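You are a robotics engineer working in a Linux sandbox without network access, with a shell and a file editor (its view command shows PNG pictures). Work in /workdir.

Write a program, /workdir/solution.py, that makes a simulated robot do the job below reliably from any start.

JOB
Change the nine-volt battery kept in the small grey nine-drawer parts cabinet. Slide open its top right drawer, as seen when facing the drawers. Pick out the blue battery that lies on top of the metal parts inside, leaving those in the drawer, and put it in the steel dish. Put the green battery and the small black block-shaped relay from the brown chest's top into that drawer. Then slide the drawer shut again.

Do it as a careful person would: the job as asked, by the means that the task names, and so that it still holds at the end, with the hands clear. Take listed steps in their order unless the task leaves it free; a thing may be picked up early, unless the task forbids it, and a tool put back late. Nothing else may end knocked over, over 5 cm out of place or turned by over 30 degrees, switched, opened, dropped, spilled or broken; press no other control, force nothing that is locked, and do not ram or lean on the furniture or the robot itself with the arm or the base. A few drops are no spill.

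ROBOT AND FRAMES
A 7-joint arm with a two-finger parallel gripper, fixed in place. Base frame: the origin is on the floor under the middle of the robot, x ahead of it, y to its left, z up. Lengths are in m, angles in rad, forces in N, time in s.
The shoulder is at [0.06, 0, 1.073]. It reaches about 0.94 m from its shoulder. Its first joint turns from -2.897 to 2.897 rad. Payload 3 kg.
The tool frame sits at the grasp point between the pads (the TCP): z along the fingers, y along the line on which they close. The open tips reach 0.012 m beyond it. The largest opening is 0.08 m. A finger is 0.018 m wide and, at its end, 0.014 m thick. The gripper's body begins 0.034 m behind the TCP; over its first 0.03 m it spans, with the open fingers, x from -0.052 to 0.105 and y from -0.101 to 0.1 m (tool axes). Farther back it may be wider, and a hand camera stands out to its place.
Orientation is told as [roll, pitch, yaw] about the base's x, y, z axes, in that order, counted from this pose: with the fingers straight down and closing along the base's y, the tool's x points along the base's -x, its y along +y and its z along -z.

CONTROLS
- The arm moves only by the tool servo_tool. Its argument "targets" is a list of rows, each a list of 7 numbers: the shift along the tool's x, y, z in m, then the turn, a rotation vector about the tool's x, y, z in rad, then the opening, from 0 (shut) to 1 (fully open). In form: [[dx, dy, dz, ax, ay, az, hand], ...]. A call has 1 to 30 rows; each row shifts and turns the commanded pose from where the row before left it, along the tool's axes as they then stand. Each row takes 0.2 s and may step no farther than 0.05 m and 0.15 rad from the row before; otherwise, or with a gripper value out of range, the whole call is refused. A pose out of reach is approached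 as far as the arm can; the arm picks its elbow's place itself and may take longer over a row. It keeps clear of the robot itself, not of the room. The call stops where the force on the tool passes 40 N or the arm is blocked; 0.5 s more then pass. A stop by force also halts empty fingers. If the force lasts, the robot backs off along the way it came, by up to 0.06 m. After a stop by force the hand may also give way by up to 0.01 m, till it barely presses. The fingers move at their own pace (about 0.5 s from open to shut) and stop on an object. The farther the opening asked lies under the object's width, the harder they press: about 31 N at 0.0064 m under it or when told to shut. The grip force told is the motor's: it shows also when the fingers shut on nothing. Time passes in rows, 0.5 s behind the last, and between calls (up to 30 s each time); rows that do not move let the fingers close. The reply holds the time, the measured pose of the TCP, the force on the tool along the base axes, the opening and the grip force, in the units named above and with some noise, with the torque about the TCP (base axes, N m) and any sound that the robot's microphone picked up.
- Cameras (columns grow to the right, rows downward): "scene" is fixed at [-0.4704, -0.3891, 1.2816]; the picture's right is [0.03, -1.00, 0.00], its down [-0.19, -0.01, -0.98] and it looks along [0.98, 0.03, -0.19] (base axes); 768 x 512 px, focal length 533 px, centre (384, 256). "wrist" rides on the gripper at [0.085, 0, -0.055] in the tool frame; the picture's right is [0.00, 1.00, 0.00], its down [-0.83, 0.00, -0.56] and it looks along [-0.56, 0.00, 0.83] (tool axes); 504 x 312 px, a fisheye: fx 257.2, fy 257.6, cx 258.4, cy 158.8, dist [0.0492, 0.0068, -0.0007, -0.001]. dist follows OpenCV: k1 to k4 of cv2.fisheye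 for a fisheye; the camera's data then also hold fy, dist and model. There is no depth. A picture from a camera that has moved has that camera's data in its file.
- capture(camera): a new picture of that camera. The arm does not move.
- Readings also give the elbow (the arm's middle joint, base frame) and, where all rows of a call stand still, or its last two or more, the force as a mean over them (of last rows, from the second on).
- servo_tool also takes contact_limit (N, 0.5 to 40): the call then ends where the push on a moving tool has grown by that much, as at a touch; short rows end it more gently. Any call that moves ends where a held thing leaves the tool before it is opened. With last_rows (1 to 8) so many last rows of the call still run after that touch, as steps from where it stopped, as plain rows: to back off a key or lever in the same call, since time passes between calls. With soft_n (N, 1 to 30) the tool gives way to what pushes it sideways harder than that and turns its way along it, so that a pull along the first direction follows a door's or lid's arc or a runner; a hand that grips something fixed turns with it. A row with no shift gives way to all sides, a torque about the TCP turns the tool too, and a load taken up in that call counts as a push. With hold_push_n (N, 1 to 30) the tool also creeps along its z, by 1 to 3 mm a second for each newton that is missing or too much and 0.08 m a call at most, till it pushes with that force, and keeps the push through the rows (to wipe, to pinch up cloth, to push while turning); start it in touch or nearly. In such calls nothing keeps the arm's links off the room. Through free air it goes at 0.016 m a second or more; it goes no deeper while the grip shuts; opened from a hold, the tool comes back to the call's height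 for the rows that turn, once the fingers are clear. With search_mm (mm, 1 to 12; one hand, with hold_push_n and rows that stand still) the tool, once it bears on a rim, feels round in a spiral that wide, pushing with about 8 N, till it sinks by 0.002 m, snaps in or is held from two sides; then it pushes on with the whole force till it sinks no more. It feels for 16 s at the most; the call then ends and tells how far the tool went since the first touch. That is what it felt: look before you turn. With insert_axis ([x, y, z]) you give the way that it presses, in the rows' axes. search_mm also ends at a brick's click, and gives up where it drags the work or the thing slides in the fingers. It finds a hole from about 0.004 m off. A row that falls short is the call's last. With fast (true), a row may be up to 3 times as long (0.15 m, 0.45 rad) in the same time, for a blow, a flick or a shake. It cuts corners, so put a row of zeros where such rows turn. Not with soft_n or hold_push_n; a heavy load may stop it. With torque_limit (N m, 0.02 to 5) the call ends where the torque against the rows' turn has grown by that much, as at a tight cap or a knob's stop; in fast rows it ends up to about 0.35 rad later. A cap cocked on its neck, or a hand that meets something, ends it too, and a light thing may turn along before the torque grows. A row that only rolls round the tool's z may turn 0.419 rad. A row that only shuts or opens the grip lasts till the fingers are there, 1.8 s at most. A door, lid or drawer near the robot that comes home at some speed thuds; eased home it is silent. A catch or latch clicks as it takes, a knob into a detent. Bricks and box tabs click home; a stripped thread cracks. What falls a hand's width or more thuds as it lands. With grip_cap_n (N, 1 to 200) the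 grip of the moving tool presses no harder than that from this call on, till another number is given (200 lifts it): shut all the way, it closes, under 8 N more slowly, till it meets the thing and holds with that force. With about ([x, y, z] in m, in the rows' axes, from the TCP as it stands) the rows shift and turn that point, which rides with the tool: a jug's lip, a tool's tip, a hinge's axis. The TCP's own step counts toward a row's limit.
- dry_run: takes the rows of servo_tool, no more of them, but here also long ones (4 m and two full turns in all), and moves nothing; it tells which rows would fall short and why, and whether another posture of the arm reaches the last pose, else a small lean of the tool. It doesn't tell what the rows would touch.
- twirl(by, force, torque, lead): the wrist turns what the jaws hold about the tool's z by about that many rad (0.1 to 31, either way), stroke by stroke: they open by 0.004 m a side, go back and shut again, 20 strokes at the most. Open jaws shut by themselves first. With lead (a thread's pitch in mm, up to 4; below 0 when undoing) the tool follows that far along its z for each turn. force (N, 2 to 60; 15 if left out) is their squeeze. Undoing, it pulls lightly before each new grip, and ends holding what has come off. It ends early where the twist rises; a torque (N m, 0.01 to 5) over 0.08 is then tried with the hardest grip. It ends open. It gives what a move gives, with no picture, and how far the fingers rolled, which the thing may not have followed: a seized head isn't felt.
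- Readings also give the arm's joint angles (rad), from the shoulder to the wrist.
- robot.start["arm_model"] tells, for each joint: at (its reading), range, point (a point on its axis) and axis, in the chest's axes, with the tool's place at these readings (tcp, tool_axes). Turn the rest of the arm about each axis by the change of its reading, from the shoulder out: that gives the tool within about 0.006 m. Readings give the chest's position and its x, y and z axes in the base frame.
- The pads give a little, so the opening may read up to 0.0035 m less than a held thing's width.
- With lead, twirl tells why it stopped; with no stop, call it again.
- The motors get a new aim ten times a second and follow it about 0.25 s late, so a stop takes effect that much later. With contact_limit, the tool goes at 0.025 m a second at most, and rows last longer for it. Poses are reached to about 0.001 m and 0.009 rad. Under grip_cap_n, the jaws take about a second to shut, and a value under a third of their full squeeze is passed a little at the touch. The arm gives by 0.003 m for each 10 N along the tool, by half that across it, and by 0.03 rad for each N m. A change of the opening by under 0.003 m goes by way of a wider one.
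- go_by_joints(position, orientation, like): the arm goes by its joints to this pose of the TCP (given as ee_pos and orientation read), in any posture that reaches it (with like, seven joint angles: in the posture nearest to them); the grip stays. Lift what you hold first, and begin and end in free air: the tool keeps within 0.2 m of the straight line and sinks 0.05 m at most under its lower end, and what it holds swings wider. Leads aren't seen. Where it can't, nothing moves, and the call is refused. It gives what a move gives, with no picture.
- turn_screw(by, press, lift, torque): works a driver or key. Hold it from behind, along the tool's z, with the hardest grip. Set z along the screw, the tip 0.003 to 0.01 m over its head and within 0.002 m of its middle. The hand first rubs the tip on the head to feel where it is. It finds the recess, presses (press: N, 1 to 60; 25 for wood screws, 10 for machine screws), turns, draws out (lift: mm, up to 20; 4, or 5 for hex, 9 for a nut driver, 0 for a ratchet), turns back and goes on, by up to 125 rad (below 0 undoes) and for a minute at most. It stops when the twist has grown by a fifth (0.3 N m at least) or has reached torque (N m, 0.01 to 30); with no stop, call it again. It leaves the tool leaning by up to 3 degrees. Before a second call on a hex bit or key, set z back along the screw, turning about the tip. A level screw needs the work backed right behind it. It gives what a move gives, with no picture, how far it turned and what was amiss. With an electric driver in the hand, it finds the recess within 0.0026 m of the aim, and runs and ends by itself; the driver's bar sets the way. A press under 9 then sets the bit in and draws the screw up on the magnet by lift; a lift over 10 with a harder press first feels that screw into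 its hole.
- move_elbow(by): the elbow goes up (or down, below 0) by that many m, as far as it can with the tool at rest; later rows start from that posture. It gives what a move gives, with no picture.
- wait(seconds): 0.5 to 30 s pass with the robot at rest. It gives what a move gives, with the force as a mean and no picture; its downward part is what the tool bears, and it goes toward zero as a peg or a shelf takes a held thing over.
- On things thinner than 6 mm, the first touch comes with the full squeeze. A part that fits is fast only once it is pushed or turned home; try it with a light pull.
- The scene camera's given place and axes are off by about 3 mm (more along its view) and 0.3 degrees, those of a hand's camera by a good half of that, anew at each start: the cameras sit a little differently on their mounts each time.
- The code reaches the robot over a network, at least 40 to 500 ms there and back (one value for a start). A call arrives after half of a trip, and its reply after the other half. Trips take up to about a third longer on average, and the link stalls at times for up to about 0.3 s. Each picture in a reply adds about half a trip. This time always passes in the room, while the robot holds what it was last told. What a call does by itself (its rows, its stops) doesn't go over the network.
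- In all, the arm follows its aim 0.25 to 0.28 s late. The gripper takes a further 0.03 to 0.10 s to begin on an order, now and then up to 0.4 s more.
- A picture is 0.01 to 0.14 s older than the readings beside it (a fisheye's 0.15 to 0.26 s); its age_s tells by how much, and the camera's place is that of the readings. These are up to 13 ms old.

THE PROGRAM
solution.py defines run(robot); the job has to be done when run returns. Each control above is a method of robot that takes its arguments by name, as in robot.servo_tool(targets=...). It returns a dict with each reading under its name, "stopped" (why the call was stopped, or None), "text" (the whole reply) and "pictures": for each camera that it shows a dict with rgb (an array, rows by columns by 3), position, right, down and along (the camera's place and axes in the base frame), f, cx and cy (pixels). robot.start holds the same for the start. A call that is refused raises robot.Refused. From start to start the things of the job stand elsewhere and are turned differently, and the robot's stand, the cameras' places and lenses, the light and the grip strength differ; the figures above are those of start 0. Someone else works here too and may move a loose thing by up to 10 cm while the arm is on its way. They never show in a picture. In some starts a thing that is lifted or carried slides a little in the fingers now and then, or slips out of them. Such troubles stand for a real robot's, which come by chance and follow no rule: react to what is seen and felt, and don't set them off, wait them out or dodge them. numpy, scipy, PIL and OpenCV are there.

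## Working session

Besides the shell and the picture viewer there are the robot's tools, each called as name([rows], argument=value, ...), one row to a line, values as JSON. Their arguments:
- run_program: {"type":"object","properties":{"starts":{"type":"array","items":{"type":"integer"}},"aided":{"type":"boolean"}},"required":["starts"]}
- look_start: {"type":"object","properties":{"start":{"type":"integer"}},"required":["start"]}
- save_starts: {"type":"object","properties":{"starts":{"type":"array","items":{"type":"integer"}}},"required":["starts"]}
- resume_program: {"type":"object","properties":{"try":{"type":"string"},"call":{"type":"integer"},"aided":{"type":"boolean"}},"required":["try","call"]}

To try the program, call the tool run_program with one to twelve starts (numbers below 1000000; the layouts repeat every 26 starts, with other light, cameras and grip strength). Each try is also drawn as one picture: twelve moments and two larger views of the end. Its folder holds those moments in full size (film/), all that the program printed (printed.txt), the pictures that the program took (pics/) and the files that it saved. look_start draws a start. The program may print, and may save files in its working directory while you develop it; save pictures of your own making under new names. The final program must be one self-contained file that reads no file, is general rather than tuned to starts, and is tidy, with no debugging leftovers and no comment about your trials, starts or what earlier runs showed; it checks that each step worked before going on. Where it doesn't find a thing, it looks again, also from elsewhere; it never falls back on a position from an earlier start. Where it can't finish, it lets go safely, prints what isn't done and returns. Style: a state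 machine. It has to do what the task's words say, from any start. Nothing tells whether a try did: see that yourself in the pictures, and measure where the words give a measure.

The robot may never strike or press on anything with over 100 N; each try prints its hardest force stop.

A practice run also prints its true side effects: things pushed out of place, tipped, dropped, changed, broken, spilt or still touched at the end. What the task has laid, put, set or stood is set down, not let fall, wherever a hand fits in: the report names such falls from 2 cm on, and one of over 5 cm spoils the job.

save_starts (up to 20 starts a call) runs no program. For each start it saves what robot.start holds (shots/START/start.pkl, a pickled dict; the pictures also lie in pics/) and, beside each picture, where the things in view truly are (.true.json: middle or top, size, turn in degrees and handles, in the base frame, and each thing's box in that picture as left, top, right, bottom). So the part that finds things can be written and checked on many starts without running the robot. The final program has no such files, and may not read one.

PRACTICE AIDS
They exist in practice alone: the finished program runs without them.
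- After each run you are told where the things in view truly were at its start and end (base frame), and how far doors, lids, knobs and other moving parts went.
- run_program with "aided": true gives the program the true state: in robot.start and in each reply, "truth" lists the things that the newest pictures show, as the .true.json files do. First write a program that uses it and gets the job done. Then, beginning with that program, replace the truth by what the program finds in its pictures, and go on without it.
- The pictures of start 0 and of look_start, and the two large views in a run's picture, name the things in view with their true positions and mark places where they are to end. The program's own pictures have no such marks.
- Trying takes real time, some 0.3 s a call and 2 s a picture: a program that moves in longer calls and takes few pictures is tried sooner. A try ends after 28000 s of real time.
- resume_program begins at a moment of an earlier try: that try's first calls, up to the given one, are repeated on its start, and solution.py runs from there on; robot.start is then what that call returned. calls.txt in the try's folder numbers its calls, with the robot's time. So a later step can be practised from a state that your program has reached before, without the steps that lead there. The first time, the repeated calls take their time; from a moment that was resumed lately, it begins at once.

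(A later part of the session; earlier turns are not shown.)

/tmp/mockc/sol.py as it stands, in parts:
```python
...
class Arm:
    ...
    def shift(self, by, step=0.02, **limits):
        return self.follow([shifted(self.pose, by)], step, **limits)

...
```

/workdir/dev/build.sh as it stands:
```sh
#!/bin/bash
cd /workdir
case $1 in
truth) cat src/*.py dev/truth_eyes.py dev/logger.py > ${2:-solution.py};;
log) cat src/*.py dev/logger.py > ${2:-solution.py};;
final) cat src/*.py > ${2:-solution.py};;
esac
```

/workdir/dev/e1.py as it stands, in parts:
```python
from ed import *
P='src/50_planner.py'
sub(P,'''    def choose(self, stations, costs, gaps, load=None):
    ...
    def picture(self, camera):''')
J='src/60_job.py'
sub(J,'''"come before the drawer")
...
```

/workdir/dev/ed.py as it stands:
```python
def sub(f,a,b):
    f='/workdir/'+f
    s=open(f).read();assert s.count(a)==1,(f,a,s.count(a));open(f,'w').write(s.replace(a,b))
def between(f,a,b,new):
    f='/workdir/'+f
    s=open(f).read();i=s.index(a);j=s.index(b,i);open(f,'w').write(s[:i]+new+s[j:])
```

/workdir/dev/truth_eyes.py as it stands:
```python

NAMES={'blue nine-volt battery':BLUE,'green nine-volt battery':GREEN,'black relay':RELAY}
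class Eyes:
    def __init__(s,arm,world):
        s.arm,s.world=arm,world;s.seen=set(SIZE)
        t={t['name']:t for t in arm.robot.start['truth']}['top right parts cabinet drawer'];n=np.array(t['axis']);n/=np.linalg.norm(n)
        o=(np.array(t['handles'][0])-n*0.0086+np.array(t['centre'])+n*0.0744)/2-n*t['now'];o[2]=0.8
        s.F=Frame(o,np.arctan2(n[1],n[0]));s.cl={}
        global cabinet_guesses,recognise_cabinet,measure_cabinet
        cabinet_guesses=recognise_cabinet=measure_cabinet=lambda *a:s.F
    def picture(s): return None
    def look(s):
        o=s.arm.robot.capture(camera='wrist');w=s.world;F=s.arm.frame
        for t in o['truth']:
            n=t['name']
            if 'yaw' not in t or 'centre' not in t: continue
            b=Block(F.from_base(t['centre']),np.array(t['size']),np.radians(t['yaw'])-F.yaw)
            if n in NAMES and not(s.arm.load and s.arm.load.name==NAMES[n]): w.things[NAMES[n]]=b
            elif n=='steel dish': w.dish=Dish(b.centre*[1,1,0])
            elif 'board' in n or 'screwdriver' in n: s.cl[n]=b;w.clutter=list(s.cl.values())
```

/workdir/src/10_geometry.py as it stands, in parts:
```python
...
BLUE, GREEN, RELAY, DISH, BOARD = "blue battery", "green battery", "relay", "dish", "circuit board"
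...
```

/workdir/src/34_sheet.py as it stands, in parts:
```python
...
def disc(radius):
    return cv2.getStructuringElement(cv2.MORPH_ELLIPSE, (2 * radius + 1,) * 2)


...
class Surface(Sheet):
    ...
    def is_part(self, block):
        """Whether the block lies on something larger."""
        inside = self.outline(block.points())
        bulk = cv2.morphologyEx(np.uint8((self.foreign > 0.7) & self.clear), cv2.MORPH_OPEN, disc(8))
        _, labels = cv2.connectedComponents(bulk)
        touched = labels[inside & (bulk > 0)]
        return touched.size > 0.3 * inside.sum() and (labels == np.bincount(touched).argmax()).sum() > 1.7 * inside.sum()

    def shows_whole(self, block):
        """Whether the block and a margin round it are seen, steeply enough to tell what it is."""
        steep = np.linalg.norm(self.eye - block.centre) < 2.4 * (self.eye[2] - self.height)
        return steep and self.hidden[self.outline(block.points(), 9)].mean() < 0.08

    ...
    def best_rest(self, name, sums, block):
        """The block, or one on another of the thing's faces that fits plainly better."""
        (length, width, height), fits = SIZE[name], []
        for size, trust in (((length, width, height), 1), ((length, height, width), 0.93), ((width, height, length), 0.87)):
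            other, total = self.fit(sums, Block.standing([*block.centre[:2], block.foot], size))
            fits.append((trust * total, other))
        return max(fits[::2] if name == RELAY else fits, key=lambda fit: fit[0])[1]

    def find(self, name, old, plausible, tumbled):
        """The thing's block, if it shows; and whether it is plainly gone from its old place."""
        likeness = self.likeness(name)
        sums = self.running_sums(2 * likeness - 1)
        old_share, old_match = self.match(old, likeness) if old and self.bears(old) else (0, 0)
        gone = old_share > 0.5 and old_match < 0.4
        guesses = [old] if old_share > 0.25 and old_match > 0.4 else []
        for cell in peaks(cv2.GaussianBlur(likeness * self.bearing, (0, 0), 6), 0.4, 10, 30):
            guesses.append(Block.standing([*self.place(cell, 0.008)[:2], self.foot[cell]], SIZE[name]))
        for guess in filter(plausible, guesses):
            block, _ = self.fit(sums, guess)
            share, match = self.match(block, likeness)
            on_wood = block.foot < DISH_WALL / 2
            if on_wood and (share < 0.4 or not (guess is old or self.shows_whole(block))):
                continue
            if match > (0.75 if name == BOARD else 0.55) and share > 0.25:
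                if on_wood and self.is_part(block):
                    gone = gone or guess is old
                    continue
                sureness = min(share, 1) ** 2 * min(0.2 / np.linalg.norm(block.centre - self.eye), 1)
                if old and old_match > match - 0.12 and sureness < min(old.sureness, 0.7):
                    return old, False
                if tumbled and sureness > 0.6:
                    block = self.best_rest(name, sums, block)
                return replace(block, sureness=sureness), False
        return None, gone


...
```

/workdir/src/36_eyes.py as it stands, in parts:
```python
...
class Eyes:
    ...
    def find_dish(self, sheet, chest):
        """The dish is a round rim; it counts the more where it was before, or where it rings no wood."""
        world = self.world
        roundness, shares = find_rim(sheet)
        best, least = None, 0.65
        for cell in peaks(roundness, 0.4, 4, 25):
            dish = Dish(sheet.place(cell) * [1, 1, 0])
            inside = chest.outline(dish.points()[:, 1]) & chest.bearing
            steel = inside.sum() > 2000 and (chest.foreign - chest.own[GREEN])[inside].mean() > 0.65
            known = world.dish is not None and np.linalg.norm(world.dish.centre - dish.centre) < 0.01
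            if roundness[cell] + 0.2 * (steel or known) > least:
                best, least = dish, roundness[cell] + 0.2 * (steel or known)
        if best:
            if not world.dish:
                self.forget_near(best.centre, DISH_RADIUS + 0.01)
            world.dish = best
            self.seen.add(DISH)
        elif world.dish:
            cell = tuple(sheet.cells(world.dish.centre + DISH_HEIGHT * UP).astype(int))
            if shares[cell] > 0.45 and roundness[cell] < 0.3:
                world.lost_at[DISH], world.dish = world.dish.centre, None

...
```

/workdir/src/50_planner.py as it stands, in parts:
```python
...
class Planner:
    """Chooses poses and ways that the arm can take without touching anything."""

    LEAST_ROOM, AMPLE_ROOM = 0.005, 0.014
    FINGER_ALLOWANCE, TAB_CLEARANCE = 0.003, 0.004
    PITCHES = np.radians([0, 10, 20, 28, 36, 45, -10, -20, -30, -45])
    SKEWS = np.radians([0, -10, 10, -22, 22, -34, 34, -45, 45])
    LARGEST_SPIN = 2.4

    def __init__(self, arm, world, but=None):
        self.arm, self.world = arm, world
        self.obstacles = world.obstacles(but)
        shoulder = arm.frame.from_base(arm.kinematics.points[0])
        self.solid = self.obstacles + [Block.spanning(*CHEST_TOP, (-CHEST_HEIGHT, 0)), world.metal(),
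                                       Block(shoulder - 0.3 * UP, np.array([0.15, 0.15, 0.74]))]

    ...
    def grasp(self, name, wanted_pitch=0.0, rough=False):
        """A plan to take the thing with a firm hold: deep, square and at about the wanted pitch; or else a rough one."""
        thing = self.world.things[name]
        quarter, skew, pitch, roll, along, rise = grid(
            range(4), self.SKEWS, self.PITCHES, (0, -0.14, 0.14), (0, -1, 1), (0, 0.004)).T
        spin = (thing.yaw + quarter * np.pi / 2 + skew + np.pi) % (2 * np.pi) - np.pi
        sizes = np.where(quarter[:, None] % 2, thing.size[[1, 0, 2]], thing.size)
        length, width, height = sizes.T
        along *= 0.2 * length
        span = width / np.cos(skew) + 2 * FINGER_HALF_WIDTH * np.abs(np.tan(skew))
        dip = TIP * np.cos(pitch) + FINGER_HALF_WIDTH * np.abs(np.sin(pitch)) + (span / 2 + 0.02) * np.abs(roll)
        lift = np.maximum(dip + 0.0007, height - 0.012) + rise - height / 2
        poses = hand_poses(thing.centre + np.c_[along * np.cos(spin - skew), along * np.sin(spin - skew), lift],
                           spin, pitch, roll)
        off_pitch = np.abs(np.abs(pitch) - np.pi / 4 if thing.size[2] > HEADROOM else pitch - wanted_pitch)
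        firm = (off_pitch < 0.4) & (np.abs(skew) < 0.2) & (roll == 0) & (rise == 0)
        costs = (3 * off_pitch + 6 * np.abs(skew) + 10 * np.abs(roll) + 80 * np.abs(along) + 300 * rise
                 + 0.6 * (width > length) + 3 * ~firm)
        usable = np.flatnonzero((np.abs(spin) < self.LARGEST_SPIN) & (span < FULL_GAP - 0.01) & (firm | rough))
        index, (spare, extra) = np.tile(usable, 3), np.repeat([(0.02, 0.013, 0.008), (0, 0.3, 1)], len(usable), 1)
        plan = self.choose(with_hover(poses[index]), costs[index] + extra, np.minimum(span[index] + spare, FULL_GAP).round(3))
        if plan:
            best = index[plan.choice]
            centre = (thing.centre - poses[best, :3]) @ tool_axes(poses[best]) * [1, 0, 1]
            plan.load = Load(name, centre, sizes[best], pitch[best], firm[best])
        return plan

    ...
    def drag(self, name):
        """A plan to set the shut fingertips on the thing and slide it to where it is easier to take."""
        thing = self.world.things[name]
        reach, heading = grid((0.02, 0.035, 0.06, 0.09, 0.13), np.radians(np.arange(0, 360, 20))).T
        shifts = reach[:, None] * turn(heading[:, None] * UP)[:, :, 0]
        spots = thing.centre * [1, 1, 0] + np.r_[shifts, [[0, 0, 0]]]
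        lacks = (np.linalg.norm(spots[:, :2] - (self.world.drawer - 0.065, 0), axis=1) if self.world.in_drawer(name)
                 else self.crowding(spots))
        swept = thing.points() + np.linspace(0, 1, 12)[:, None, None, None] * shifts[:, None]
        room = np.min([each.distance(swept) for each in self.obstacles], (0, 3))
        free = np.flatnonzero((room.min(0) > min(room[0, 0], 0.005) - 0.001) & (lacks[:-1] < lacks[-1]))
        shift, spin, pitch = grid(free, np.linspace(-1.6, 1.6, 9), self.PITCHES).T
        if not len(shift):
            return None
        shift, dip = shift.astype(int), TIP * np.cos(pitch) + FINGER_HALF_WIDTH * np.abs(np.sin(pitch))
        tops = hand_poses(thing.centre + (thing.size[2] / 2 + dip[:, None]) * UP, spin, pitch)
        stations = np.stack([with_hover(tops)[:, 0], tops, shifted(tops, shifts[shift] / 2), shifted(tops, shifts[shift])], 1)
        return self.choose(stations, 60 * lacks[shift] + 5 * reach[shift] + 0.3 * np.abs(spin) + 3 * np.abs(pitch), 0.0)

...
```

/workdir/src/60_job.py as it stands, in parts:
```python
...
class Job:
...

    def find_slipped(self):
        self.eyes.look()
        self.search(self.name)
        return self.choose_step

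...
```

View /workdir/dev/m1.png

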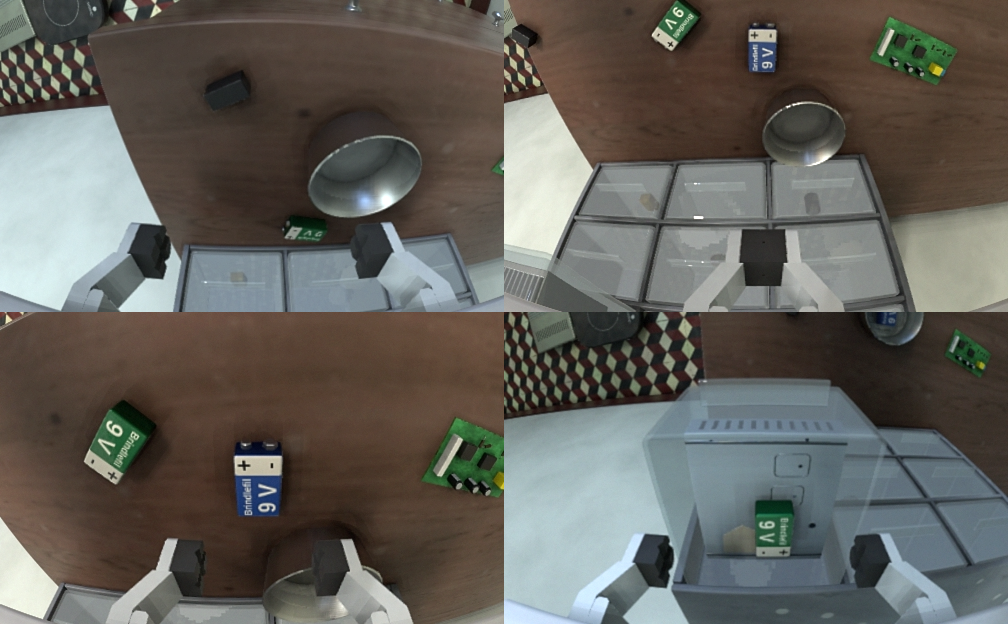

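```bash
cd /workdir; cat > /tmp/p.py <<'E'
import sys;sys.path.insert(0,'/workdir/dev')
from ed import *
s='src/34_sheet.py'
between(s,'            if on_wood and (share < 0.4','        return None, gone','''            least_share, least_match = (0.9, 0.75) if name == BOARD else (0.4 if on_wood else 0.25, 0.55)
            if share < least_share or match < least_match or on_wood and not (guess is old or self.shows_whole(block)):
                continue
            if on_wood and self.is_part(block):
                gone = gone or guess is old
                continue
            sureness = min(share, 1) ** 2 * min(0.2 / np.linalg.norm(block.centre - self.eye), 1)
            if old and old_match > match - 0.12 and sureness < min(old.sureness, 0.7):
                return old, False
            if tumbled and sureness > 0.6:
                block = self.best_rest(name, sums, block)
            return replace(block, sureness=sureness), False
''')
e='src/36_eyes.py'
sub(e,'and roundness[cell] < 0.3:','and cv2.dilate(roundness, disc(8))[cell] < 0.3:')
j='src/60_job.py'
sub(j,'''    def find_slipped(self):
''','''    def find_slipped(self):
        """Lets the arm come to rest and looks where the thing has landed."""
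        self.arm.shift((0, 0, 0))
''')
p='src/50_planner.py'
sub(p,'LARGEST_SPIN = 2.4','LARGEST_SPIN = 2.9')
sub(p,'np.linspace(-1.6, 1.6, 9)','np.linspace(-1, 1, 15) * self.LARGEST_SPIN')
sub(p,'+ 0.6 * (width > length) +','+ 0.6 * (width > length) + 2 * (np.abs(spin) - 1.7).clip(0) +')
E
python /tmp/p.py; cd dev; (python mock.py 52 53 a; python mock.py 59 60 a) | cut -c1-60,200-500 & python replay.py '0[01][5680]*' | grep -E "OFF|GONE|MISS" | grep -v " 08_1 " | head -30; wait
```

```text
52 Setback: the hand has no room for the green battery. Setb gre t99 cpu20 sl0.43 el1.31 [[0.18, -0.11], [0.03, -0.12], [0.11, -0.34]] tab35/-55 blu(l0 s0 w26) >(l0 s0 z7) bla(l0 s-47 w14)
59 Setback: the arm has no way to put the green battery downl0.08 el1.11 [[0.17, -0.0], [0.12, -0.27], [0.02, 0.06]] bla(l45 s37 w14) tab25/-65 blu(l10 s0 w26) >(l30 s-0 z11) gre(l20 s23 w48) gre(l10 s95 w26) bla(l10 s90 w14)
OFF 05_2 5 green [-10.   1.] y0 h0 d0.10 e43 z-0.000
GONE 06_17 5 relay
OFF 06_17 15 green [10.  3.] y34 h0 d0.39 e78 z-0.000
OFF 08_4 15 relay [2. 8.] y-83 h0 d0.14 e37 z0.258
OFF 08_6 10 relay [-6.  4.] y-10 h0 d0.26 e19 z0.000
OFF 08_6 11 relay [-6.  4.] y-10 h0 d0.28 e18 z0.000
OFF 08_8 8 green [-7. -0.] y0 h0 d0.16 e33 z-0.000
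OFF 10_36 10 dish [-7. -0.] y0 h0 d0.29 e51 z-0.000
OFF 10_38 2 relay [ -55. -307.] y82 h0 d0.34 e37 z0.000
OFF 10_38 2 green [ 157. -221.] y32 h0 d0.25 e54 z-0.000
OFF 10_38 3 relay [ -52. -302.] y40 h0 d0.36 e35 z0.000
OFF 10_38 4 relay [ 1. -1.] y-27 h0 d0.46 e27 z0.000
OFF 10_40 12 green [-4. -4.] y-20 h0 d0.19 e42 z0.258
OFF 10_40 15 green [-4. -4.] y-20 h0 d0.19 e40 z0.258
OFF 10_40 16 green [-4. -4.] y-20 h0 d0.19 e42 z0.258
OFF 10_41 2 green [-46. -50.] y-59 h0 d0.34 e37 z-0.000
OFF 10_42 2 green [ 104. -391.] y15 h0 d0.27 e51 z-0.000
OFF 10_8 7 relay [-2.  0.] y-23 h0 d0.23 e21 z0.000
```

```bash
cd /workdir; dev/build.sh log
```

```text
(no output)
```

run_program(starts=[38,41,42,45,46,47,49,50,51,33], aided=true)

```text
start 38: the program ran to its end; ended at 251 s after 101 calls; force stops 0; side effects: none; picture: runs/011_start38/film.png
truly, at the start (base frame, m): top right parts cabinet drawer middle [0.625, 0.556, 1.032], slid to 0.0 (shut 0.0, open 0.125); blue nine-volt battery middle [0.613, 0.542, 1.067], turned -135.0 degrees; steel dish middle [0.276, 0.764, 0.82], turned -155.0 degrees; green nine-volt battery middle [0.415, 0.428, 0.808], turned -171.0 degrees; black relay middle [0.479, 0.534, 0.808], turned -126.0 degrees; top left parts cabinet drawer middle [0.442, 0.738, 1.032], slid to 0.0 (shut 0.0, open 0.125)
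truly, at the end (base frame, m): top right parts cabinet drawer middle [0.625, 0.556, 1.032], slid to -0.0 (shut 0.0, open 0.125); blue nine-volt battery middle [0.273, 0.764, 0.812], turned -164.0 degrees; steel dish middle [0.276, 0.764, 0.82], turned -155.0 degrees; green nine-volt battery middle [0.628, 0.566, 1.067], turned -134.0 degrees; black relay middle [0.607, 0.523, 1.066], turned -135.0 degrees; small green circuit board middle [0.212, 0.651, 0.806], turned -60.0 degrees; middle left parts cabinet drawer middle [0.442, 0.738, 0.935], slid to 0.0 (shut 0.0, open 0.125); top left parts cabinet drawer middle [0.442, 0.738, 1.032], slid to 0.0 (shut 0.0, open 0.125); bottom left parts cabinet drawer middle [0.442, 0.738, 0.838], slid to 0.0 (shut 0.0, open 0.125); black electrolytic capacitor middle [0.443, 0.74, 0.827], turned -135.0 degrees; middle middle parts cabinet drawer middle [0.534, 0.647, 0.935], slid to 0.0 (shut 0.0, open 0.125); top middle parts cabinet drawer middle [0.534, 0.647, 1.032], slid to 0.0 (shut 0.0, open 0.125); bottom middle parts cabinet drawer middle [0.534, 0.647, 0.838], slid to 0.0 (shut 0.0, open 0.125); top brown chest drawer middle [0.236, 0.675, 0.642], slid to 0.0 (shut 0.0, open 0.343); middle right parts cabinet drawer middle [0.625, 0.556, 0.935], slid to 0.0 (shut 0.0, open 0.125); finned heat sink middle [0.626, 0.555, 1.021], turned -135.0 degrees
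truly, parts that move: top right parts cabinet drawer slides from 0 (shut) to 125 (open) mm: 0 at the start, 0 to 123.3 on the way, -0 at the end; top left parts cabinet drawer slides from 0 (shut) to 125 (open) mm: 0 at the start, 0 to 0 on the way, 0 at the end; top middle parts cabinet drawer slides from 0 (shut) to 125 (open) mm: 0 at the start, 0 to 0 on the way, 0 at the end; middle middle parts cabinet drawer slides from 0 (shut) to 125 (open) mm: 0 at the start, 0 to 0 on the way, 0 at the end; middle left parts cabinet drawer slides from 0 (shut) to 125 (open) mm: 0 at the start, 0 to 0 on the way, 0 at the end; middle right parts cabinet drawer slides from 0 (shut) to 125 (open) mm: 0 at the start, 0 to 0 on the way, 0 at the end; bottom right parts cabinet drawer slides from 0 (shut) to 125 (open) mm: 0 at the start, 0 to 0 on the way, 0 at the end; bottom middle parts cabinet drawer slides from 0 (shut) to 125 (open) mm: 0 at the start, 0 to 0 on the way, 0 at the end
Done.

start 41: the program ran to its end; ended at 176 s after 79 calls; force stops 0; side effects: none; picture: runs/011_start41/film.png
truly, at the start (base frame, m): top right parts cabinet drawer middle [0.625, 0.485, 1.032], slid to 0.0 (shut 0.0, open 0.125); blue nine-volt battery middle [0.605, 0.463, 1.067], turned -135.0 degrees; steel dish middle [0.347, 0.59, 0.82], turned -131.0 degrees; green nine-volt battery middle [0.285, 0.512, 0.808], turned -79.0 degrees; black relay middle [0.421, 0.234, 0.808], turned 84.0 degrees; aluminium power unit middle [0.618, 0.477, 1.047], turned -45.0 degrees; finned heat sink middle [0.618, 0.477, 1.021], turned -135.0 degrees
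truly, at the end (base frame, m): top right parts cabinet drawer middle [0.625, 0.485, 1.032], slid to -0.0 (shut 0.0, open 0.125); blue nine-volt battery middle [0.346, 0.591, 0.812], turned -136.0 degrees; steel dish middle [0.345, 0.59, 0.82], turned -132.0 degrees; small green circuit board middle [0.212, 0.58, 0.806], turned -60.0 degrees; middle left parts cabinet drawer middle [0.442, 0.668, 0.935], slid to 0.0 (shut 0.0, open 0.125); blue electrolytic capacitor middle [0.443, 0.669, 1.019], turned -105.0 degrees; top left parts cabinet drawer middle [0.442, 0.668, 1.032], slid to 0.0 (shut 0.0, open 0.125); bottom left parts cabinet drawer middle [0.442, 0.668, 0.838], slid to 0.0 (shut 0.0, open 0.125); black electrolytic capacitor middle [0.443, 0.669, 0.827], turned -135.0 degrees; middle middle parts cabinet drawer middle [0.534, 0.576, 0.935], slid to 0.0 (shut 0.0, open 0.125); bottom middle parts cabinet drawer middle [0.534, 0.576, 0.838], slid to 0.0 (shut 0.0, open 0.125); top brown chest drawer middle [0.236, 0.604, 0.642], slid to 0.0 (shut 0.0, open 0.343); middle right parts cabinet drawer middle [0.625, 0.485, 0.935], slid to 0.0 (shut 0.0, open 0.125); aluminium power unit middle [0.619, 0.476, 1.047], turned -45.0 degrees; bottom right parts cabinet drawer middle [0.625, 0.485, 0.838], slid to 0.0 (shut 0.0, open 0.125); blue screwdriver middle [0.014, 0.863, 0.812], turned -120.0 degrees
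truly, parts that move: top right parts cabinet drawer slides from 0 (shut) to 125 (open) mm: 0 at the start, 0 to 124.3 on the way, -0 at the end; top middle parts cabinet drawer slides from 0 (shut) to 125 (open) mm: 0 at the start, 0 to 0 on the way, 0 at the end; top left parts cabinet drawer slides from 0 (shut) to 125 (open) mm: 0 at the start, 0 to 0 on the way, 0 at the end; middle middle parts cabinet drawer slides from 0 (shut) to 125 (open) mm: 0 at the start, 0 to 0 on the way, 0 at the end; middle right parts cabinet drawer slides from 0 (shut) to 125 (open) mm: 0 at the start, 0 to 0 on the way, 0 at the end; middle left parts cabinet drawer slides from 0 (shut) to 125 (open) mm: 0 at the start, 0 to 0 on the way, 0 at the end; bottom right parts cabinet drawer slides from 0 (shut) to 125 (open) mm: 0 at the start, 0 to 0 on the way, 0 at the end; bottom middle parts cabinet drawer slides from 0 (shut) to 125 (open) mm: 0 at the start, 0 to 0 on the way, 0 at the end
Done.

start 42: the program ran to its end; ended at 193 s after 94 calls; force stops 0; side effects: none; picture: runs/011_start42/film.png
truly, at the start (base frame, m): top right parts cabinet drawer middle [0.199, 0.785, 1.032], slid to 0.0 (shut 0.0, open 0.125); blue nine-volt battery middle [0.2, 0.766, 1.067], turned -90.0 degrees; steel dish middle [0.033, 0.513, 0.82], turned 96.0 degrees; green nine-volt battery middle [0.27, 0.521, 0.808], turned -109.0 degrees; top right parts cabinet drawer inside top [0.199, 0.786, 1.006], turned 0.0 degrees; black relay middle [0.195, 0.599, 0.808], turned -129.0 degrees
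truly, at the end (base frame, m): top right parts cabinet drawer middle [0.199, 0.785, 1.032], slid to -0.0 (shut 0.0, open 0.125); blue nine-volt battery middle [0.031, 0.508, 0.812], turned -91.0 degrees; steel dish middle [0.033, 0.513, 0.82], turned 96.0 degrees; green nine-volt battery middle [0.191, 0.794, 1.067], turned -90.0 degrees; black relay middle [0.209, 0.748, 1.066], turned -90.0 degrees; middle middle parts cabinet drawer middle [0.07, 0.785, 0.935], slid to 0.0 (shut 0.0, open 0.125); green ring choke middle [0.07, 0.786, 0.915], turned -70.0 degrees; top middle parts cabinet drawer middle [0.07, 0.785, 1.032], slid to 0.0 (shut 0.0, open 0.125); middle left parts cabinet drawer middle [-0.059, 0.785, 0.935], slid to 0.0 (shut 0.0, open 0.125); bottom middle parts cabinet drawer middle [0.07, 0.785, 0.838], slid to 0.0 (shut 0.0, open 0.125); bottom left parts cabinet drawer middle [-0.059, 0.785, 0.838], slid to 0.0 (shut 0.0, open 0.125); black electrolytic capacitor middle [-0.059, 0.787, 0.827], turned -90.0 degrees; small green circuit board middle [-0.16, 0.56, 0.806], turned -15.0 degrees; middle right parts cabinet drawer middle [0.199, 0.785, 0.935], slid to 0.0 (shut 0.0, open 0.125); finned heat sink middle [0.2, 0.785, 1.021], turned -90.0 degrees; aluminium power unit middle [0.203, 0.785, 1.047], turned 0.0 degrees
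truly, parts that move: top right parts cabinet drawer slides from 0 (shut) to 125 (open) mm: 0 at the start, 0 to 124.4 on the way, -0 at the end; top middle parts cabinet drawer slides from 0 (shut) to 125 (open) mm: 0 at the start, 0 to 0 on the way, 0 at the end; top left parts cabinet drawer slides from 0 (shut) to 125 (open) mm: 0 at the start, 0 to 0 on the way, 0 at the end; middle middle parts cabinet drawer slides from 0 (shut) to 125 (open) mm: 0 at the start, 0 to 0 on the way, 0 at the end; middle right parts cabinet drawer slides from 0 (shut) to 125 (open) mm: 0 at the start, 0 to 0 on the way, 0 at the end; middle left parts cabinet drawer slides from 0 (shut) to 125 (open) mm: 0 at the start, 0 to 0 on the way, 0 at the end; bottom right parts cabinet drawer slides from 0 (shut) to 125 (open) mm: 0 at the start, 0 to 0 on the way, 0 at the end; bottom middle parts cabinet drawer slides from 0 (shut) to 125 (open) mm: 0 at the start, 0 to 0 on the way, 0 at the end
Done.

start 45: the program ran to its end; ended at 251 s after 115 calls; force stops 0; side effects: none; picture: runs/011_start45/film.png
truly, at the start (base frame, m): top right parts cabinet drawer middle [0.151, -0.835, 1.032], slid to 0.0 (shut 0.0, open 0.125); blue nine-volt battery middle [0.15, -0.816, 1.067], turned 90.0 degrees; steel dish middle [0.379, -0.674, 0.82], turned -171.0 degrees; green nine-volt battery middle [0.271, -0.666, 0.808], turned 20.0 degrees; top right parts cabinet drawer inside top [0.151, -0.836, 1.006], turned -180.0 degrees; black relay middle [0.085, -0.533, 0.808], turned -5.0 degrees
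truly, at the end (base frame, m): top right parts cabinet drawer middle [0.151, -0.835, 1.032], slid to -0.0 (shut 0.0, open 0.125); blue nine-volt battery middle [0.38, -0.668, 0.812], turned 90.0 degrees; steel dish middle [0.38, -0.674, 0.82], turned -171.0 degrees; green nine-volt battery middle [0.162, -0.851, 1.067], turned -90.0 degrees; black relay middle [0.145, -0.799, 1.066], turned -90.0 degrees; middle middle parts cabinet drawer middle [0.28, -0.835, 0.935], slid to 0.0 (shut 0.0, open 0.125); green ring choke middle [0.28, -0.836, 0.915], turned 110.0 degrees; middle left parts cabinet drawer middle [0.41, -0.835, 0.935], slid to 0.0 (shut 0.0, open 0.125); blue electrolytic capacitor middle [0.41, -0.836, 1.019], turned 120.0 degrees; top left parts cabinet drawer middle [0.41, -0.835, 1.032], slid to 0.0 (shut 0.0, open 0.125); bottom middle parts cabinet drawer middle [0.28, -0.835, 0.838], slid to 0.0 (shut 0.0, open 0.125); bottom left parts cabinet drawer middle [0.41, -0.835, 0.838], slid to 0.0 (shut 0.0, open 0.125); black electrolytic capacitor middle [0.41, -0.836, 0.827], turned 90.0 degrees; small green circuit board middle [0.51, -0.61, 0.806], turned 165.0 degrees; middle right parts cabinet drawer middle [0.151, -0.835, 0.935], slid to 0.0 (shut 0.0, open 0.125); finned heat sink middle [0.15, -0.835, 1.021], turned 90.0 degrees
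truly, parts that move: top right parts cabinet drawer slides from 0 (shut) to 125 (open) mm: 0 at the start, 0 to 124.3 on the way, -0 at the end; top middle parts cabinet drawer slides from 0 (shut) to 125 (open) mm: 0 at the start, 0 to 0 on the way, 0 at the end; top left parts cabinet drawer slides from 0 (shut) to 125 (open) mm: 0 at the start, 0 to 0 on the way, 0 at the end; middle middle parts cabinet drawer slides from 0 (shut) to 125 (open) mm: 0 at the start, 0 to 0 on the way, 0 at the end; middle right parts cabinet drawer slides from 0 (shut) to 125 (open) mm: 0 at the start, 0 to 0 on the way, 0 at the end; middle left parts cabinet drawer slides from 0 (shut) to 125 (open) mm: 0 at the start, 0 to 0 on the way, 0 at the end; bottom right parts cabinet drawer slides from 0 (shut) to 125 (open) mm: 0 at the start, 0 to 0 on the way, 0 at the end; bottom middle parts cabinet drawer slides from 0 (shut) to 125 (open) mm: 0 at the start, 0 to 0 on the way, 0 at the end
Setback: the looks don't agree with each other.
Done.

start 46: the program ran to its end; ended at 168 s after 79 calls; force stops 0; side effects: none; picture: runs/011_start46/film.png
truly, at the start (base frame, m): top right parts cabinet drawer middle [0.696, 0.485, 1.032], slid to 0.0 (shut 0.0, open 0.125); blue nine-volt battery middle [0.683, 0.471, 1.067], turned -135.0 degrees; steel dish middle [0.443, 0.516, 0.82], turned 17.0 degrees; green nine-volt battery middle [0.489, 0.374, 0.808], turned 92.0 degrees; black relay middle [0.367, 0.477, 0.808], turned 139.0 degrees
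truly, at the end (base frame, m): top right parts cabinet drawer middle [0.696, 0.485, 1.032], slid to -0.0 (shut 0.0, open 0.125); blue nine-volt battery middle [0.439, 0.513, 0.812], turned -135.0 degrees; steel dish middle [0.442, 0.516, 0.82], turned 16.0 degrees; black relay middle [0.678, 0.451, 1.066], turned 135.0 degrees; middle middle parts cabinet drawer middle [0.605, 0.576, 0.935], slid to 0.0 (shut 0.0, open 0.125); green ring choke middle [0.606, 0.577, 0.915], turned -115.0 degrees; top middle parts cabinet drawer middle [0.605, 0.576, 1.032], slid to 0.0 (shut 0.0, open 0.125); middle left parts cabinet drawer middle [0.513, 0.668, 0.935], slid to 0.0 (shut 0.0, open 0.125); top left parts cabinet drawer middle [0.513, 0.668, 1.032], slid to 0.0 (shut 0.0, open 0.125); bottom middle parts cabinet drawer middle [0.605, 0.576, 0.838], slid to 0.0 (shut 0.0, open 0.125); bottom left parts cabinet drawer middle [0.513, 0.668, 0.838], slid to 0.0 (shut 0.0, open 0.125); black electrolytic capacitor middle [0.514, 0.669, 0.827], turned -135.0 degrees; small green circuit board middle [0.283, 0.58, 0.806], turned -60.0 degrees; middle right parts cabinet drawer middle [0.696, 0.485, 0.935], slid to 0.0 (shut 0.0, open 0.125); finned heat sink middle [0.696, 0.484, 1.021], turned -135.0 degrees; aluminium power unit middle [0.702, 0.481, 1.047], turned -45.0 degrees
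truly, parts that move: top right parts cabinet drawer slides from 0 (shut) to 125 (open) mm: 0 at the start, 0 to 123.1 on the way, -0 at the end; top middle parts cabinet drawer slides from 0 (shut) to 125 (open) mm: 0 at the start, 0 to 0 on the way, 0 at the end; top left parts cabinet drawer slides from 0 (shut) to 125 (open) mm: 0 at the start, 0 to 0 on the way, 0 at the end; middle middle parts cabinet drawer slides from 0 (shut) to 125 (open) mm: 0 at the start, 0 to 0 on the way, 0 at the end; middle right parts cabinet drawer slides from 0 (shut) to 125 (open) mm: 0 at the start, 0 to 0 on the way, 0 at the end; middle left parts cabinet drawer slides from 0 (shut) to 125 (open) mm: 0 at the start, 0 to 0 on the way, 0 at the end; bottom right parts cabinet drawer slides from 0 (shut) to 125 (open) mm: 0 at the start, 0 to 0 on the way, 0 at the end; bottom middle parts cabinet drawer slides from 0 (shut) to 125 (open) mm: 0 at the start, 0 to 0 on the way, 0 at the end
Done.

start 47: the program ran to its end; ended at 229 s after 100 calls; force stops 1, the hardest at 40 N; side effects: none; picture: runs/011_start47/film.png
truly, at the start (base frame, m): top right parts cabinet drawer middle [0.885, -0.1, 1.032], slid to 0.0 (shut 0.0, open 0.125); blue nine-volt battery middle [0.866, -0.1, 1.067], turned 180.0 degrees; steel dish middle [0.764, 0.135, 0.82], turned 71.0 degrees; green nine-volt battery middle [0.747, -0.012, 0.808], turned -176.0 degrees; black relay middle [0.67, -0.126, 0.808], turned 179.0 degrees
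truly, at the end (base frame, m): top right parts cabinet drawer middle [0.885, -0.1, 1.032], slid to -0.0 (shut 0.0, open 0.125); blue nine-volt battery middle [0.763, 0.135, 0.812], turned -179.0 degrees; steel dish middle [0.763, 0.135, 0.82], turned 70.0 degrees; green nine-volt battery middle [0.896, -0.096, 1.067], turned 179.0 degrees; black relay middle [0.846, -0.111, 1.066], turned -179.0 degrees; middle middle parts cabinet drawer middle [0.885, 0.03, 0.935], slid to 0.0 (shut 0.0, open 0.125); green ring choke middle [0.887, 0.03, 0.915], turned -160.0 degrees; top middle parts cabinet drawer middle [0.885, 0.03, 1.032], slid to 0.0 (shut 0.0, open 0.125); middle left parts cabinet drawer middle [0.885, 0.159, 0.935], slid to 0.0 (shut 0.0, open 0.125); bottom middle parts cabinet drawer middle [0.885, 0.03, 0.838], slid to 0.0 (shut 0.0, open 0.125); bottom left parts cabinet drawer middle [0.885, 0.159, 0.838], slid to 0.0 (shut 0.0, open 0.125); black electrolytic capacitor middle [0.887, 0.159, 0.827], turned 180.0 degrees; small green circuit board middle [0.66, 0.26, 0.806], turned -105.0 degrees; middle right parts cabinet drawer middle [0.885, -0.1, 0.935], slid to 0.0 (shut 0.0, open 0.125); finned heat sink middle [0.885, -0.1, 1.021], turned 180.0 degrees; aluminium power unit middle [0.885, -0.104, 1.047], turned -91.0 degrees
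truly, parts that move: top right parts cabinet drawer slides from 0 (shut) to 125 (open) mm: 0 at the start, 0 to 123.3 on the way, -0 at the end; top middle parts cabinet drawer slides from 0 (shut) to 125 (open) mm: 0 at the start, 0 to 0 on the way, 0 at the end; top left parts cabinet drawer slides from 0 (shut) to 125 (open) mm: 0 at the start, 0 to 0 on the way, 0 at the end; middle middle parts cabinet drawer slides from 0 (shut) to 125 (open) mm: 0 at the start, 0 to 0 on the way, 0 at the end; middle right parts cabinet drawer slides from 0 (shut) to 125 (open) mm: 0 at the start, 0 to 0 on the way, 0 at the end; middle left parts cabinet drawer slides from 0 (shut) to 125 (open) mm: 0 at the start, 0 to 0 on the way, 0 at the end; bottom right parts cabinet drawer slides from 0 (shut) to 125 (open) mm: 0 at the start, 0 to 0 on the way, 0 at the end; bottom middle parts cabinet drawer slides from 0 (shut) to 125 (open) mm: 0 at the start, 0 to 0 on the way, 0 at the end
Done.

start 49: the program ran to its end; ended at 208 s after 91 calls; force stops 0; side effects: none; picture: runs/011_start49/film.png
truly, at the start (base frame, m): top right parts cabinet drawer middle [0.885, -0.099, 1.032], slid to 0.0 (shut 0.0, open 0.125); blue nine-volt battery middle [0.866, -0.1, 1.067], turned 180.0 degrees; steel dish middle [0.771, 0.287, 0.82], turned -116.0 degrees; green nine-volt battery middle [0.77, 0.164, 0.808], turned 113.0 degrees; black relay middle [0.673, 0.028, 0.808], turned -132.0 degrees
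truly, at the end (base frame, m): top right parts cabinet drawer middle [0.885, -0.099, 1.032], slid to -0.0 (shut 0.0, open 0.125); blue nine-volt battery middle [0.767, 0.29, 0.812], turned 150.0 degrees; steel dish middle [0.771, 0.287, 0.82], turned -116.0 degrees; black relay middle [0.848, -0.107, 1.066], turned -89.0 degrees; small green circuit board middle [0.66, 0.26, 0.806], turned -105.0 degrees; middle left parts cabinet drawer middle [0.885, 0.159, 0.935], slid to 0.0 (shut 0.0, open 0.125); top left parts cabinet drawer middle [0.885, 0.159, 1.032], slid to 0.0 (shut 0.0, open 0.125); bottom left parts cabinet drawer middle [0.885, 0.159, 0.838], slid to 0.0 (shut 0.0, open 0.125); black electrolytic capacitor middle [0.886, 0.159, 0.827], turned 180.0 degrees; middle middle parts cabinet drawer middle [0.885, 0.03, 0.935], slid to 0.0 (shut 0.0, open 0.125); top middle parts cabinet drawer middle [0.885, 0.03, 1.032], slid to 0.0 (shut 0.0, open 0.125); bottom middle parts cabinet drawer middle [0.885, 0.03, 0.838], slid to 0.0 (shut 0.0, open 0.125); top brown chest drawer middle [0.694, 0.26, 0.642], slid to 0.0 (shut 0.0, open 0.343); middle right parts cabinet drawer middle [0.885, -0.099, 0.935], slid to 0.0 (shut 0.0, open 0.125); finned heat sink middle [0.885, -0.1, 1.021], turned -180.0 degrees; aluminium power unit middle [0.885, -0.098, 1.047], turned -90.0 degrees
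truly, parts that move: top right parts cabinet drawer slides from 0 (shut) to 125 (open) mm: 0 at the start, 0 to 123.1 on the way, -0 at the end; top middle parts cabinet drawer slides from 0 (shut) to 125 (open) mm: 0 at the start, 0 to 0 on the way, 0 at the end; top left parts cabinet drawer slides from 0 (shut) to 125 (open) mm: 0 at the start, 0 to 0 on the way, 0 at the end; middle middle parts cabinet drawer slides from 0 (shut) to 125 (open) mm: 0 at the start, 0 to 0 on the way, 0 at the end; middle right parts cabinet drawer slides from 0 (shut) to 125 (open) mm: 0 at the start, 0 to 0 on the way, 0 at the end; middle left parts cabinet drawer slides from 0 (shut) to 125 (open) mm: 0 at the start, 0 to 0 on the way, 0 at the end; bottom right parts cabinet drawer slides from 0 (shut) to 125 (open) mm: 0 at the start, 0 to 0 on the way, 0 at the end; bottom middle parts cabinet drawer slides from 0 (shut) to 125 (open) mm: 0 at the start, 0 to 0 on the way, 0 at the end
Done.

start 50: the program ran to its end; ended at 204 s after 97 calls; force stops 0; side effects: none; picture: runs/011_start50/film.png
truly, at the start (base frame, m): top right parts cabinet drawer middle [0.785, -0.199, 1.032], slid to -0.0 (shut 0.0, open 0.125); blue nine-volt battery middle [0.766, -0.191, 1.067], turned 180.0 degrees; steel dish middle [0.512, -0.025, 0.82], turned 149.0 degrees; green nine-volt battery middle [0.517, -0.18, 0.808], turned -159.0 degrees; black relay middle [0.631, -0.237, 0.808], turned -162.0 degrees; top left parts cabinet drawer middle [0.785, 0.059, 1.032], slid to 0.0 (shut 0.0, open 0.125); top middle parts cabinet drawer middle [0.785, -0.07, 1.032], slid to 0.0 (shut 0.0, open 0.125)
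truly, at the end (base frame, m): top right parts cabinet drawer middle [0.785, -0.199, 1.032], slid to -0.0 (shut 0.0, open 0.125); blue nine-volt battery middle [0.51, -0.025, 0.812], turned -180.0 degrees; steel dish middle [0.512, -0.025, 0.82], turned 149.0 degrees; black relay middle [0.751, -0.208, 1.066], turned -180.0 degrees; small green circuit board middle [0.56, 0.16, 0.806], turned -105.0 degrees; middle left parts cabinet drawer middle [0.785, 0.059, 0.935], slid to 0.0 (shut 0.0, open 0.125); top left parts cabinet drawer middle [0.785, 0.059, 1.032], slid to 0.0 (shut 0.0, open 0.125); middle middle parts cabinet drawer middle [0.785, -0.07, 0.935], slid to 0.0 (shut 0.0, open 0.125); green ring choke middle [0.786, -0.07, 0.915], turned -160.0 degrees; top middle parts cabinet drawer middle [0.785, -0.07, 1.032], slid to 0.0 (shut 0.0, open 0.125); bottom left parts cabinet drawer middle [0.785, 0.059, 0.838], slid to 0.0 (shut 0.0, open 0.125); black electrolytic capacitor middle [0.786, 0.059, 0.827], turned 180.0 degrees; bottom middle parts cabinet drawer middle [0.785, -0.07, 0.838], slid to 0.0 (shut 0.0, open 0.125); finned heat sink middle [0.785, -0.191, 1.021], turned -180.0 degrees; middle right parts cabinet drawer middle [0.785, -0.199, 0.935], slid to 0.0 (shut 0.0, open 0.125); aluminium power unit middle [0.785, -0.197, 1.047], turned -90.0 degrees
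truly, parts that move: top right parts cabinet drawer slides from 0 (shut) to 125 (open) mm: -0 at the start, -0 to 122.7 on the way, -0 at the end; top left parts cabinet drawer slides from 0 (shut) to 125 (open) mm: 0 at the start, 0 to 0 on the way, 0 at the end; top middle parts cabinet drawer slides from 0 (shut) to 125 (open) mm: 0 at the start, 0 to 0 on the way, 0 at the end; middle middle parts cabinet drawer slides from 0 (shut) to 125 (open) mm: 0 at the start, 0 to 0 on the way, 0 at the end; middle right parts cabinet drawer slides from 0 (shut) to 125 (open) mm: 0 at the start, 0 to 0 on the way, 0 at the end; middle left parts cabinet drawer slides from 0 (shut) to 125 (open) mm: 0 at the start, 0 to 0 on the way, 0 at the end; bottom right parts cabinet drawer slides from 0 (shut) to 125 (open) mm: 0 at the start, 0 to 0 on the way, 0 at the end; bottom middle parts cabinet drawer slides from 0 (shut) to 125 (open) mm: 0 at the start, 0 to 0 on the way, 0 at the end
Done.

start 51: the program ran to its end; ended at 194 s after 91 calls; force stops 0; side effects: none; picture: runs/011_start51/film.png
truly, at the start (base frame, m): top right parts cabinet drawer middle [0.051, -0.835, 1.032], slid to 0.0 (shut 0.0, open 0.125); blue nine-volt battery middle [0.05, -0.816, 1.067], turned 90.0 degrees; steel dish middle [0.121, -0.678, 0.82], turned -39.0 degrees; green nine-volt battery middle [0.295, -0.514, 0.808], turned -28.0 degrees; top right parts cabinet drawer inside top [0.051, -0.836, 1.006], turned 180.0 degrees; black relay middle [0.228, -0.689, 0.808], turned 165.0 degrees
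truly, at the end (base frame, m): top right parts cabinet drawer middle [0.051, -0.835, 1.032], slid to -0.0 (shut 0.0, open 0.125); blue nine-volt battery middle [0.12, -0.687, 0.812], turned 74.0 degrees; steel dish middle [0.123, -0.678, 0.82], turned -39.0 degrees; green nine-volt battery middle [0.058, -0.851, 1.067], turned -90.0 degrees; black relay middle [0.042, -0.796, 1.066], turned -180.0 degrees; middle right parts cabinet drawer middle [0.051, -0.835, 0.935], slid to 0.0 (shut 0.0, open 0.125); finned heat sink middle [0.05, -0.835, 1.021], turned 90.0 degrees; aluminium power unit middle [0.05, -0.835, 1.047], turned 180.0 degrees; middle middle parts cabinet drawer middle [0.18, -0.835, 0.935], slid to 0.0 (shut 0.0, open 0.125); top middle parts cabinet drawer middle [0.18, -0.835, 1.032], slid to 0.0 (shut 0.0, open 0.125); green ring choke middle [0.18, -0.836, 0.915], turned 110.0 degrees; bottom right parts cabinet drawer middle [0.051, -0.835, 0.838], slid to 0.0 (shut 0.0, open 0.125); yellow film capacitor middle [0.051, -0.837, 0.819], turned 100.0 degrees; bottom middle parts cabinet drawer middle [0.18, -0.835, 0.838], slid to 0.0 (shut 0.0, open 0.125); middle left parts cabinet drawer middle [0.309, -0.835, 0.935], slid to 0.0 (shut 0.0, open 0.125); small green circuit board middle [0.41, -0.61, 0.806], turned 165.0 degrees
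truly, parts that move: top right parts cabinet drawer slides from 0 (shut) to 125 (open) mm: 0 at the start, 0 to 122.5 on the way, -0 at the end; top middle parts cabinet drawer slides from 0 (shut) to 125 (open) mm: 0 at the start, 0 to 0 on the way, 0 at the end; top left parts cabinet drawer slides from 0 (shut) to 125 (open) mm: 0 at the start, 0 to 0 on the way, 0 at the end; middle middle parts cabinet drawer slides from 0 (shut) to 125 (open) mm: 0 at the start, 0 to 0 on the way, 0 at the end; middle right parts cabinet drawer slides from 0 (shut) to 125 (open) mm: 0 at the start, 0 to 0 on the way, 0 at the end; middle left parts cabinet drawer slides from 0 (shut) to 125 (open) mm: 0 at the start, 0 to 0 on the way, 0 at the end; bottom right parts cabinet drawer slides from 0 (shut) to 125 (open) mm: 0 at the start, 0 to 0 on the way, 0 at the end; bottom middle parts cabinet drawer slides from 0 (shut) to 125 (open) mm: 0 at the start, 0 to 0 on the way, 0 at the end
Done.

start 33: the program ran to its end; ended at 174 s after 81 calls; force stops 0; side effects: none; picture: runs/011_start33/film.png
truly, at the start (base frame, m): top right parts cabinet drawer middle [0.343, -0.767, 1.032], slid to 0.0 (shut 0.0, open 0.125); blue nine-volt battery middle [0.325, -0.759, 1.067], turned 135.0 degrees; steel dish middle [0.266, -0.605, 0.82], turned 57.0 degrees; green nine-volt battery middle [0.378, -0.437, 0.808], turned -122.0 degrees; black relay middle [0.126, -0.549, 0.808], turned -135.0 degrees; top left parts cabinet drawer middle [0.526, -0.584, 1.032], slid to 0.0 (shut 0.0, open 0.125); blue electrolytic capacitor middle [0.527, -0.585, 1.019], turned 165.0 degrees; top middle parts cabinet drawer middle [0.435, -0.675, 1.032], slid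 to 0.0 (shut 0.0, open 0.125)
truly, at the end (base frame, m): top right parts cabinet drawer middle [0.343, -0.767, 1.032], slid to -0.0 (shut 0.0, open 0.125); blue nine-volt battery middle [0.273, -0.612, 0.812], turned 135.0 degrees; steel dish middle [0.266, -0.604, 0.82], turned 56.0 degrees; black relay middle [0.311, -0.746, 1.066], turned 135.0 degrees; middle right parts cabinet drawer middle [0.343, -0.767, 0.935], slid to 0.0 (shut 0.0, open 0.125); finned heat sink middle [0.338, -0.772, 1.021], turned 135.0 degrees; aluminium power unit middle [0.338, -0.772, 1.047], turned -135.0 degrees; middle middle parts cabinet drawer middle [0.435, -0.675, 0.935], slid to 0.0 (shut 0.0, open 0.125); top middle parts cabinet drawer middle [0.435, -0.675, 1.032], slid to 0.0 (shut 0.0, open 0.125); green ring choke middle [0.436, -0.676, 0.915], turned 155.0 degrees; bottom right parts cabinet drawer middle [0.343, -0.767, 0.838], slid to 0.0 (shut 0.0, open 0.125); yellow film capacitor middle [0.344, -0.768, 0.819], turned 145.0 degrees; bottom middle parts cabinet drawer middle [0.435, -0.675, 0.838], slid to 0.0 (shut 0.0, open 0.125); small green circuit board middle [0.438, -0.354, 0.806], turned -150.0 degrees; middle left parts cabinet drawer middle [0.526, -0.584, 0.935], slid to 0.0 (shut 0.0, open 0.125); bottom left parts cabinet drawer middle [0.526, -0.584, 0.838], slid to 0.0 (shut 0.0, open 0.125)
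truly, parts that move: top right parts cabinet drawer slides from 0 (shut) to 125 (open) mm: 0 at the start, 0 to 123.5 on the way, -0 at the end; top left parts cabinet drawer slides from 0 (shut) to 125 (open) mm: 0 at the start, 0 to 0 on the way, 0 at the end; top middle parts cabinet drawer slides from 0 (shut) to 125 (open) mm: 0 at the start, 0 to 0 on the way, 0 at the end; middle middle parts cabinet drawer slides from 0 (shut) to 125 (open) mm: 0 at the start, 0 to 0 on the way, 0 at the end; middle right parts cabinet drawer slides from 0 (shut) to 125 (open) mm: 0 at the start, 0 to 0 on the way, 0 at the end; middle left parts cabinet drawer slides from 0 (shut) to 125 (open) mm: 0 at the start, 0 to 0 on the way, 0 at the end; bottom right parts cabinet drawer slides from 0 (shut) to 125 (open) mm: 0 at the start, 0 to 0 on the way, 0 at the end; bottom middle parts cabinet drawer slides from 0 (shut) to 125 (open) mm: 0 at the start, 0 to 0 on the way, 0 at the end
Done.
```

```bash
cd /workdir && ls && wc -l src/*.py && cat dev/build.sh && grep -n "passed its limit" runs/011_start47/log.txt | head -5
```

```text
dev
pics
runs
shots
solution.py
src
start0
  215 src/10_geometry.py
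  156 src/20_world.py
   70 src/30_view.py
  103 src/32_cabinet.py
  205 src/34_sheet.py
  121 src/36_eyes.py
   67 src/40_arm.py
  279 src/50_planner.py
  324 src/60_job.py
 1540 total
#!/bin/bash
cd /workdir
case $1 in
truth) cat src/*.py dev/truth_eyes.py dev/logger.py > ${2:-solution.py};;
log) cat src/*.py dev/logger.py > ${2:-solution.py};;
final) cat src/*.py > ${2:-solution.py};;
esac
89:  64 t138.9 8r contact=3 [ 0.1995 -0.1602  0.0121] [ 0. -0.  0.] F [-0.8, 0.3, 0.1] gap 0.0462 q [-0.   0.5  0.1  2.2 -0.1  0.5  0.2] stops so far: 1, the hardest at 40 N | stopped in row 8: the force on the tool passed its limit at 40 N (the r
```

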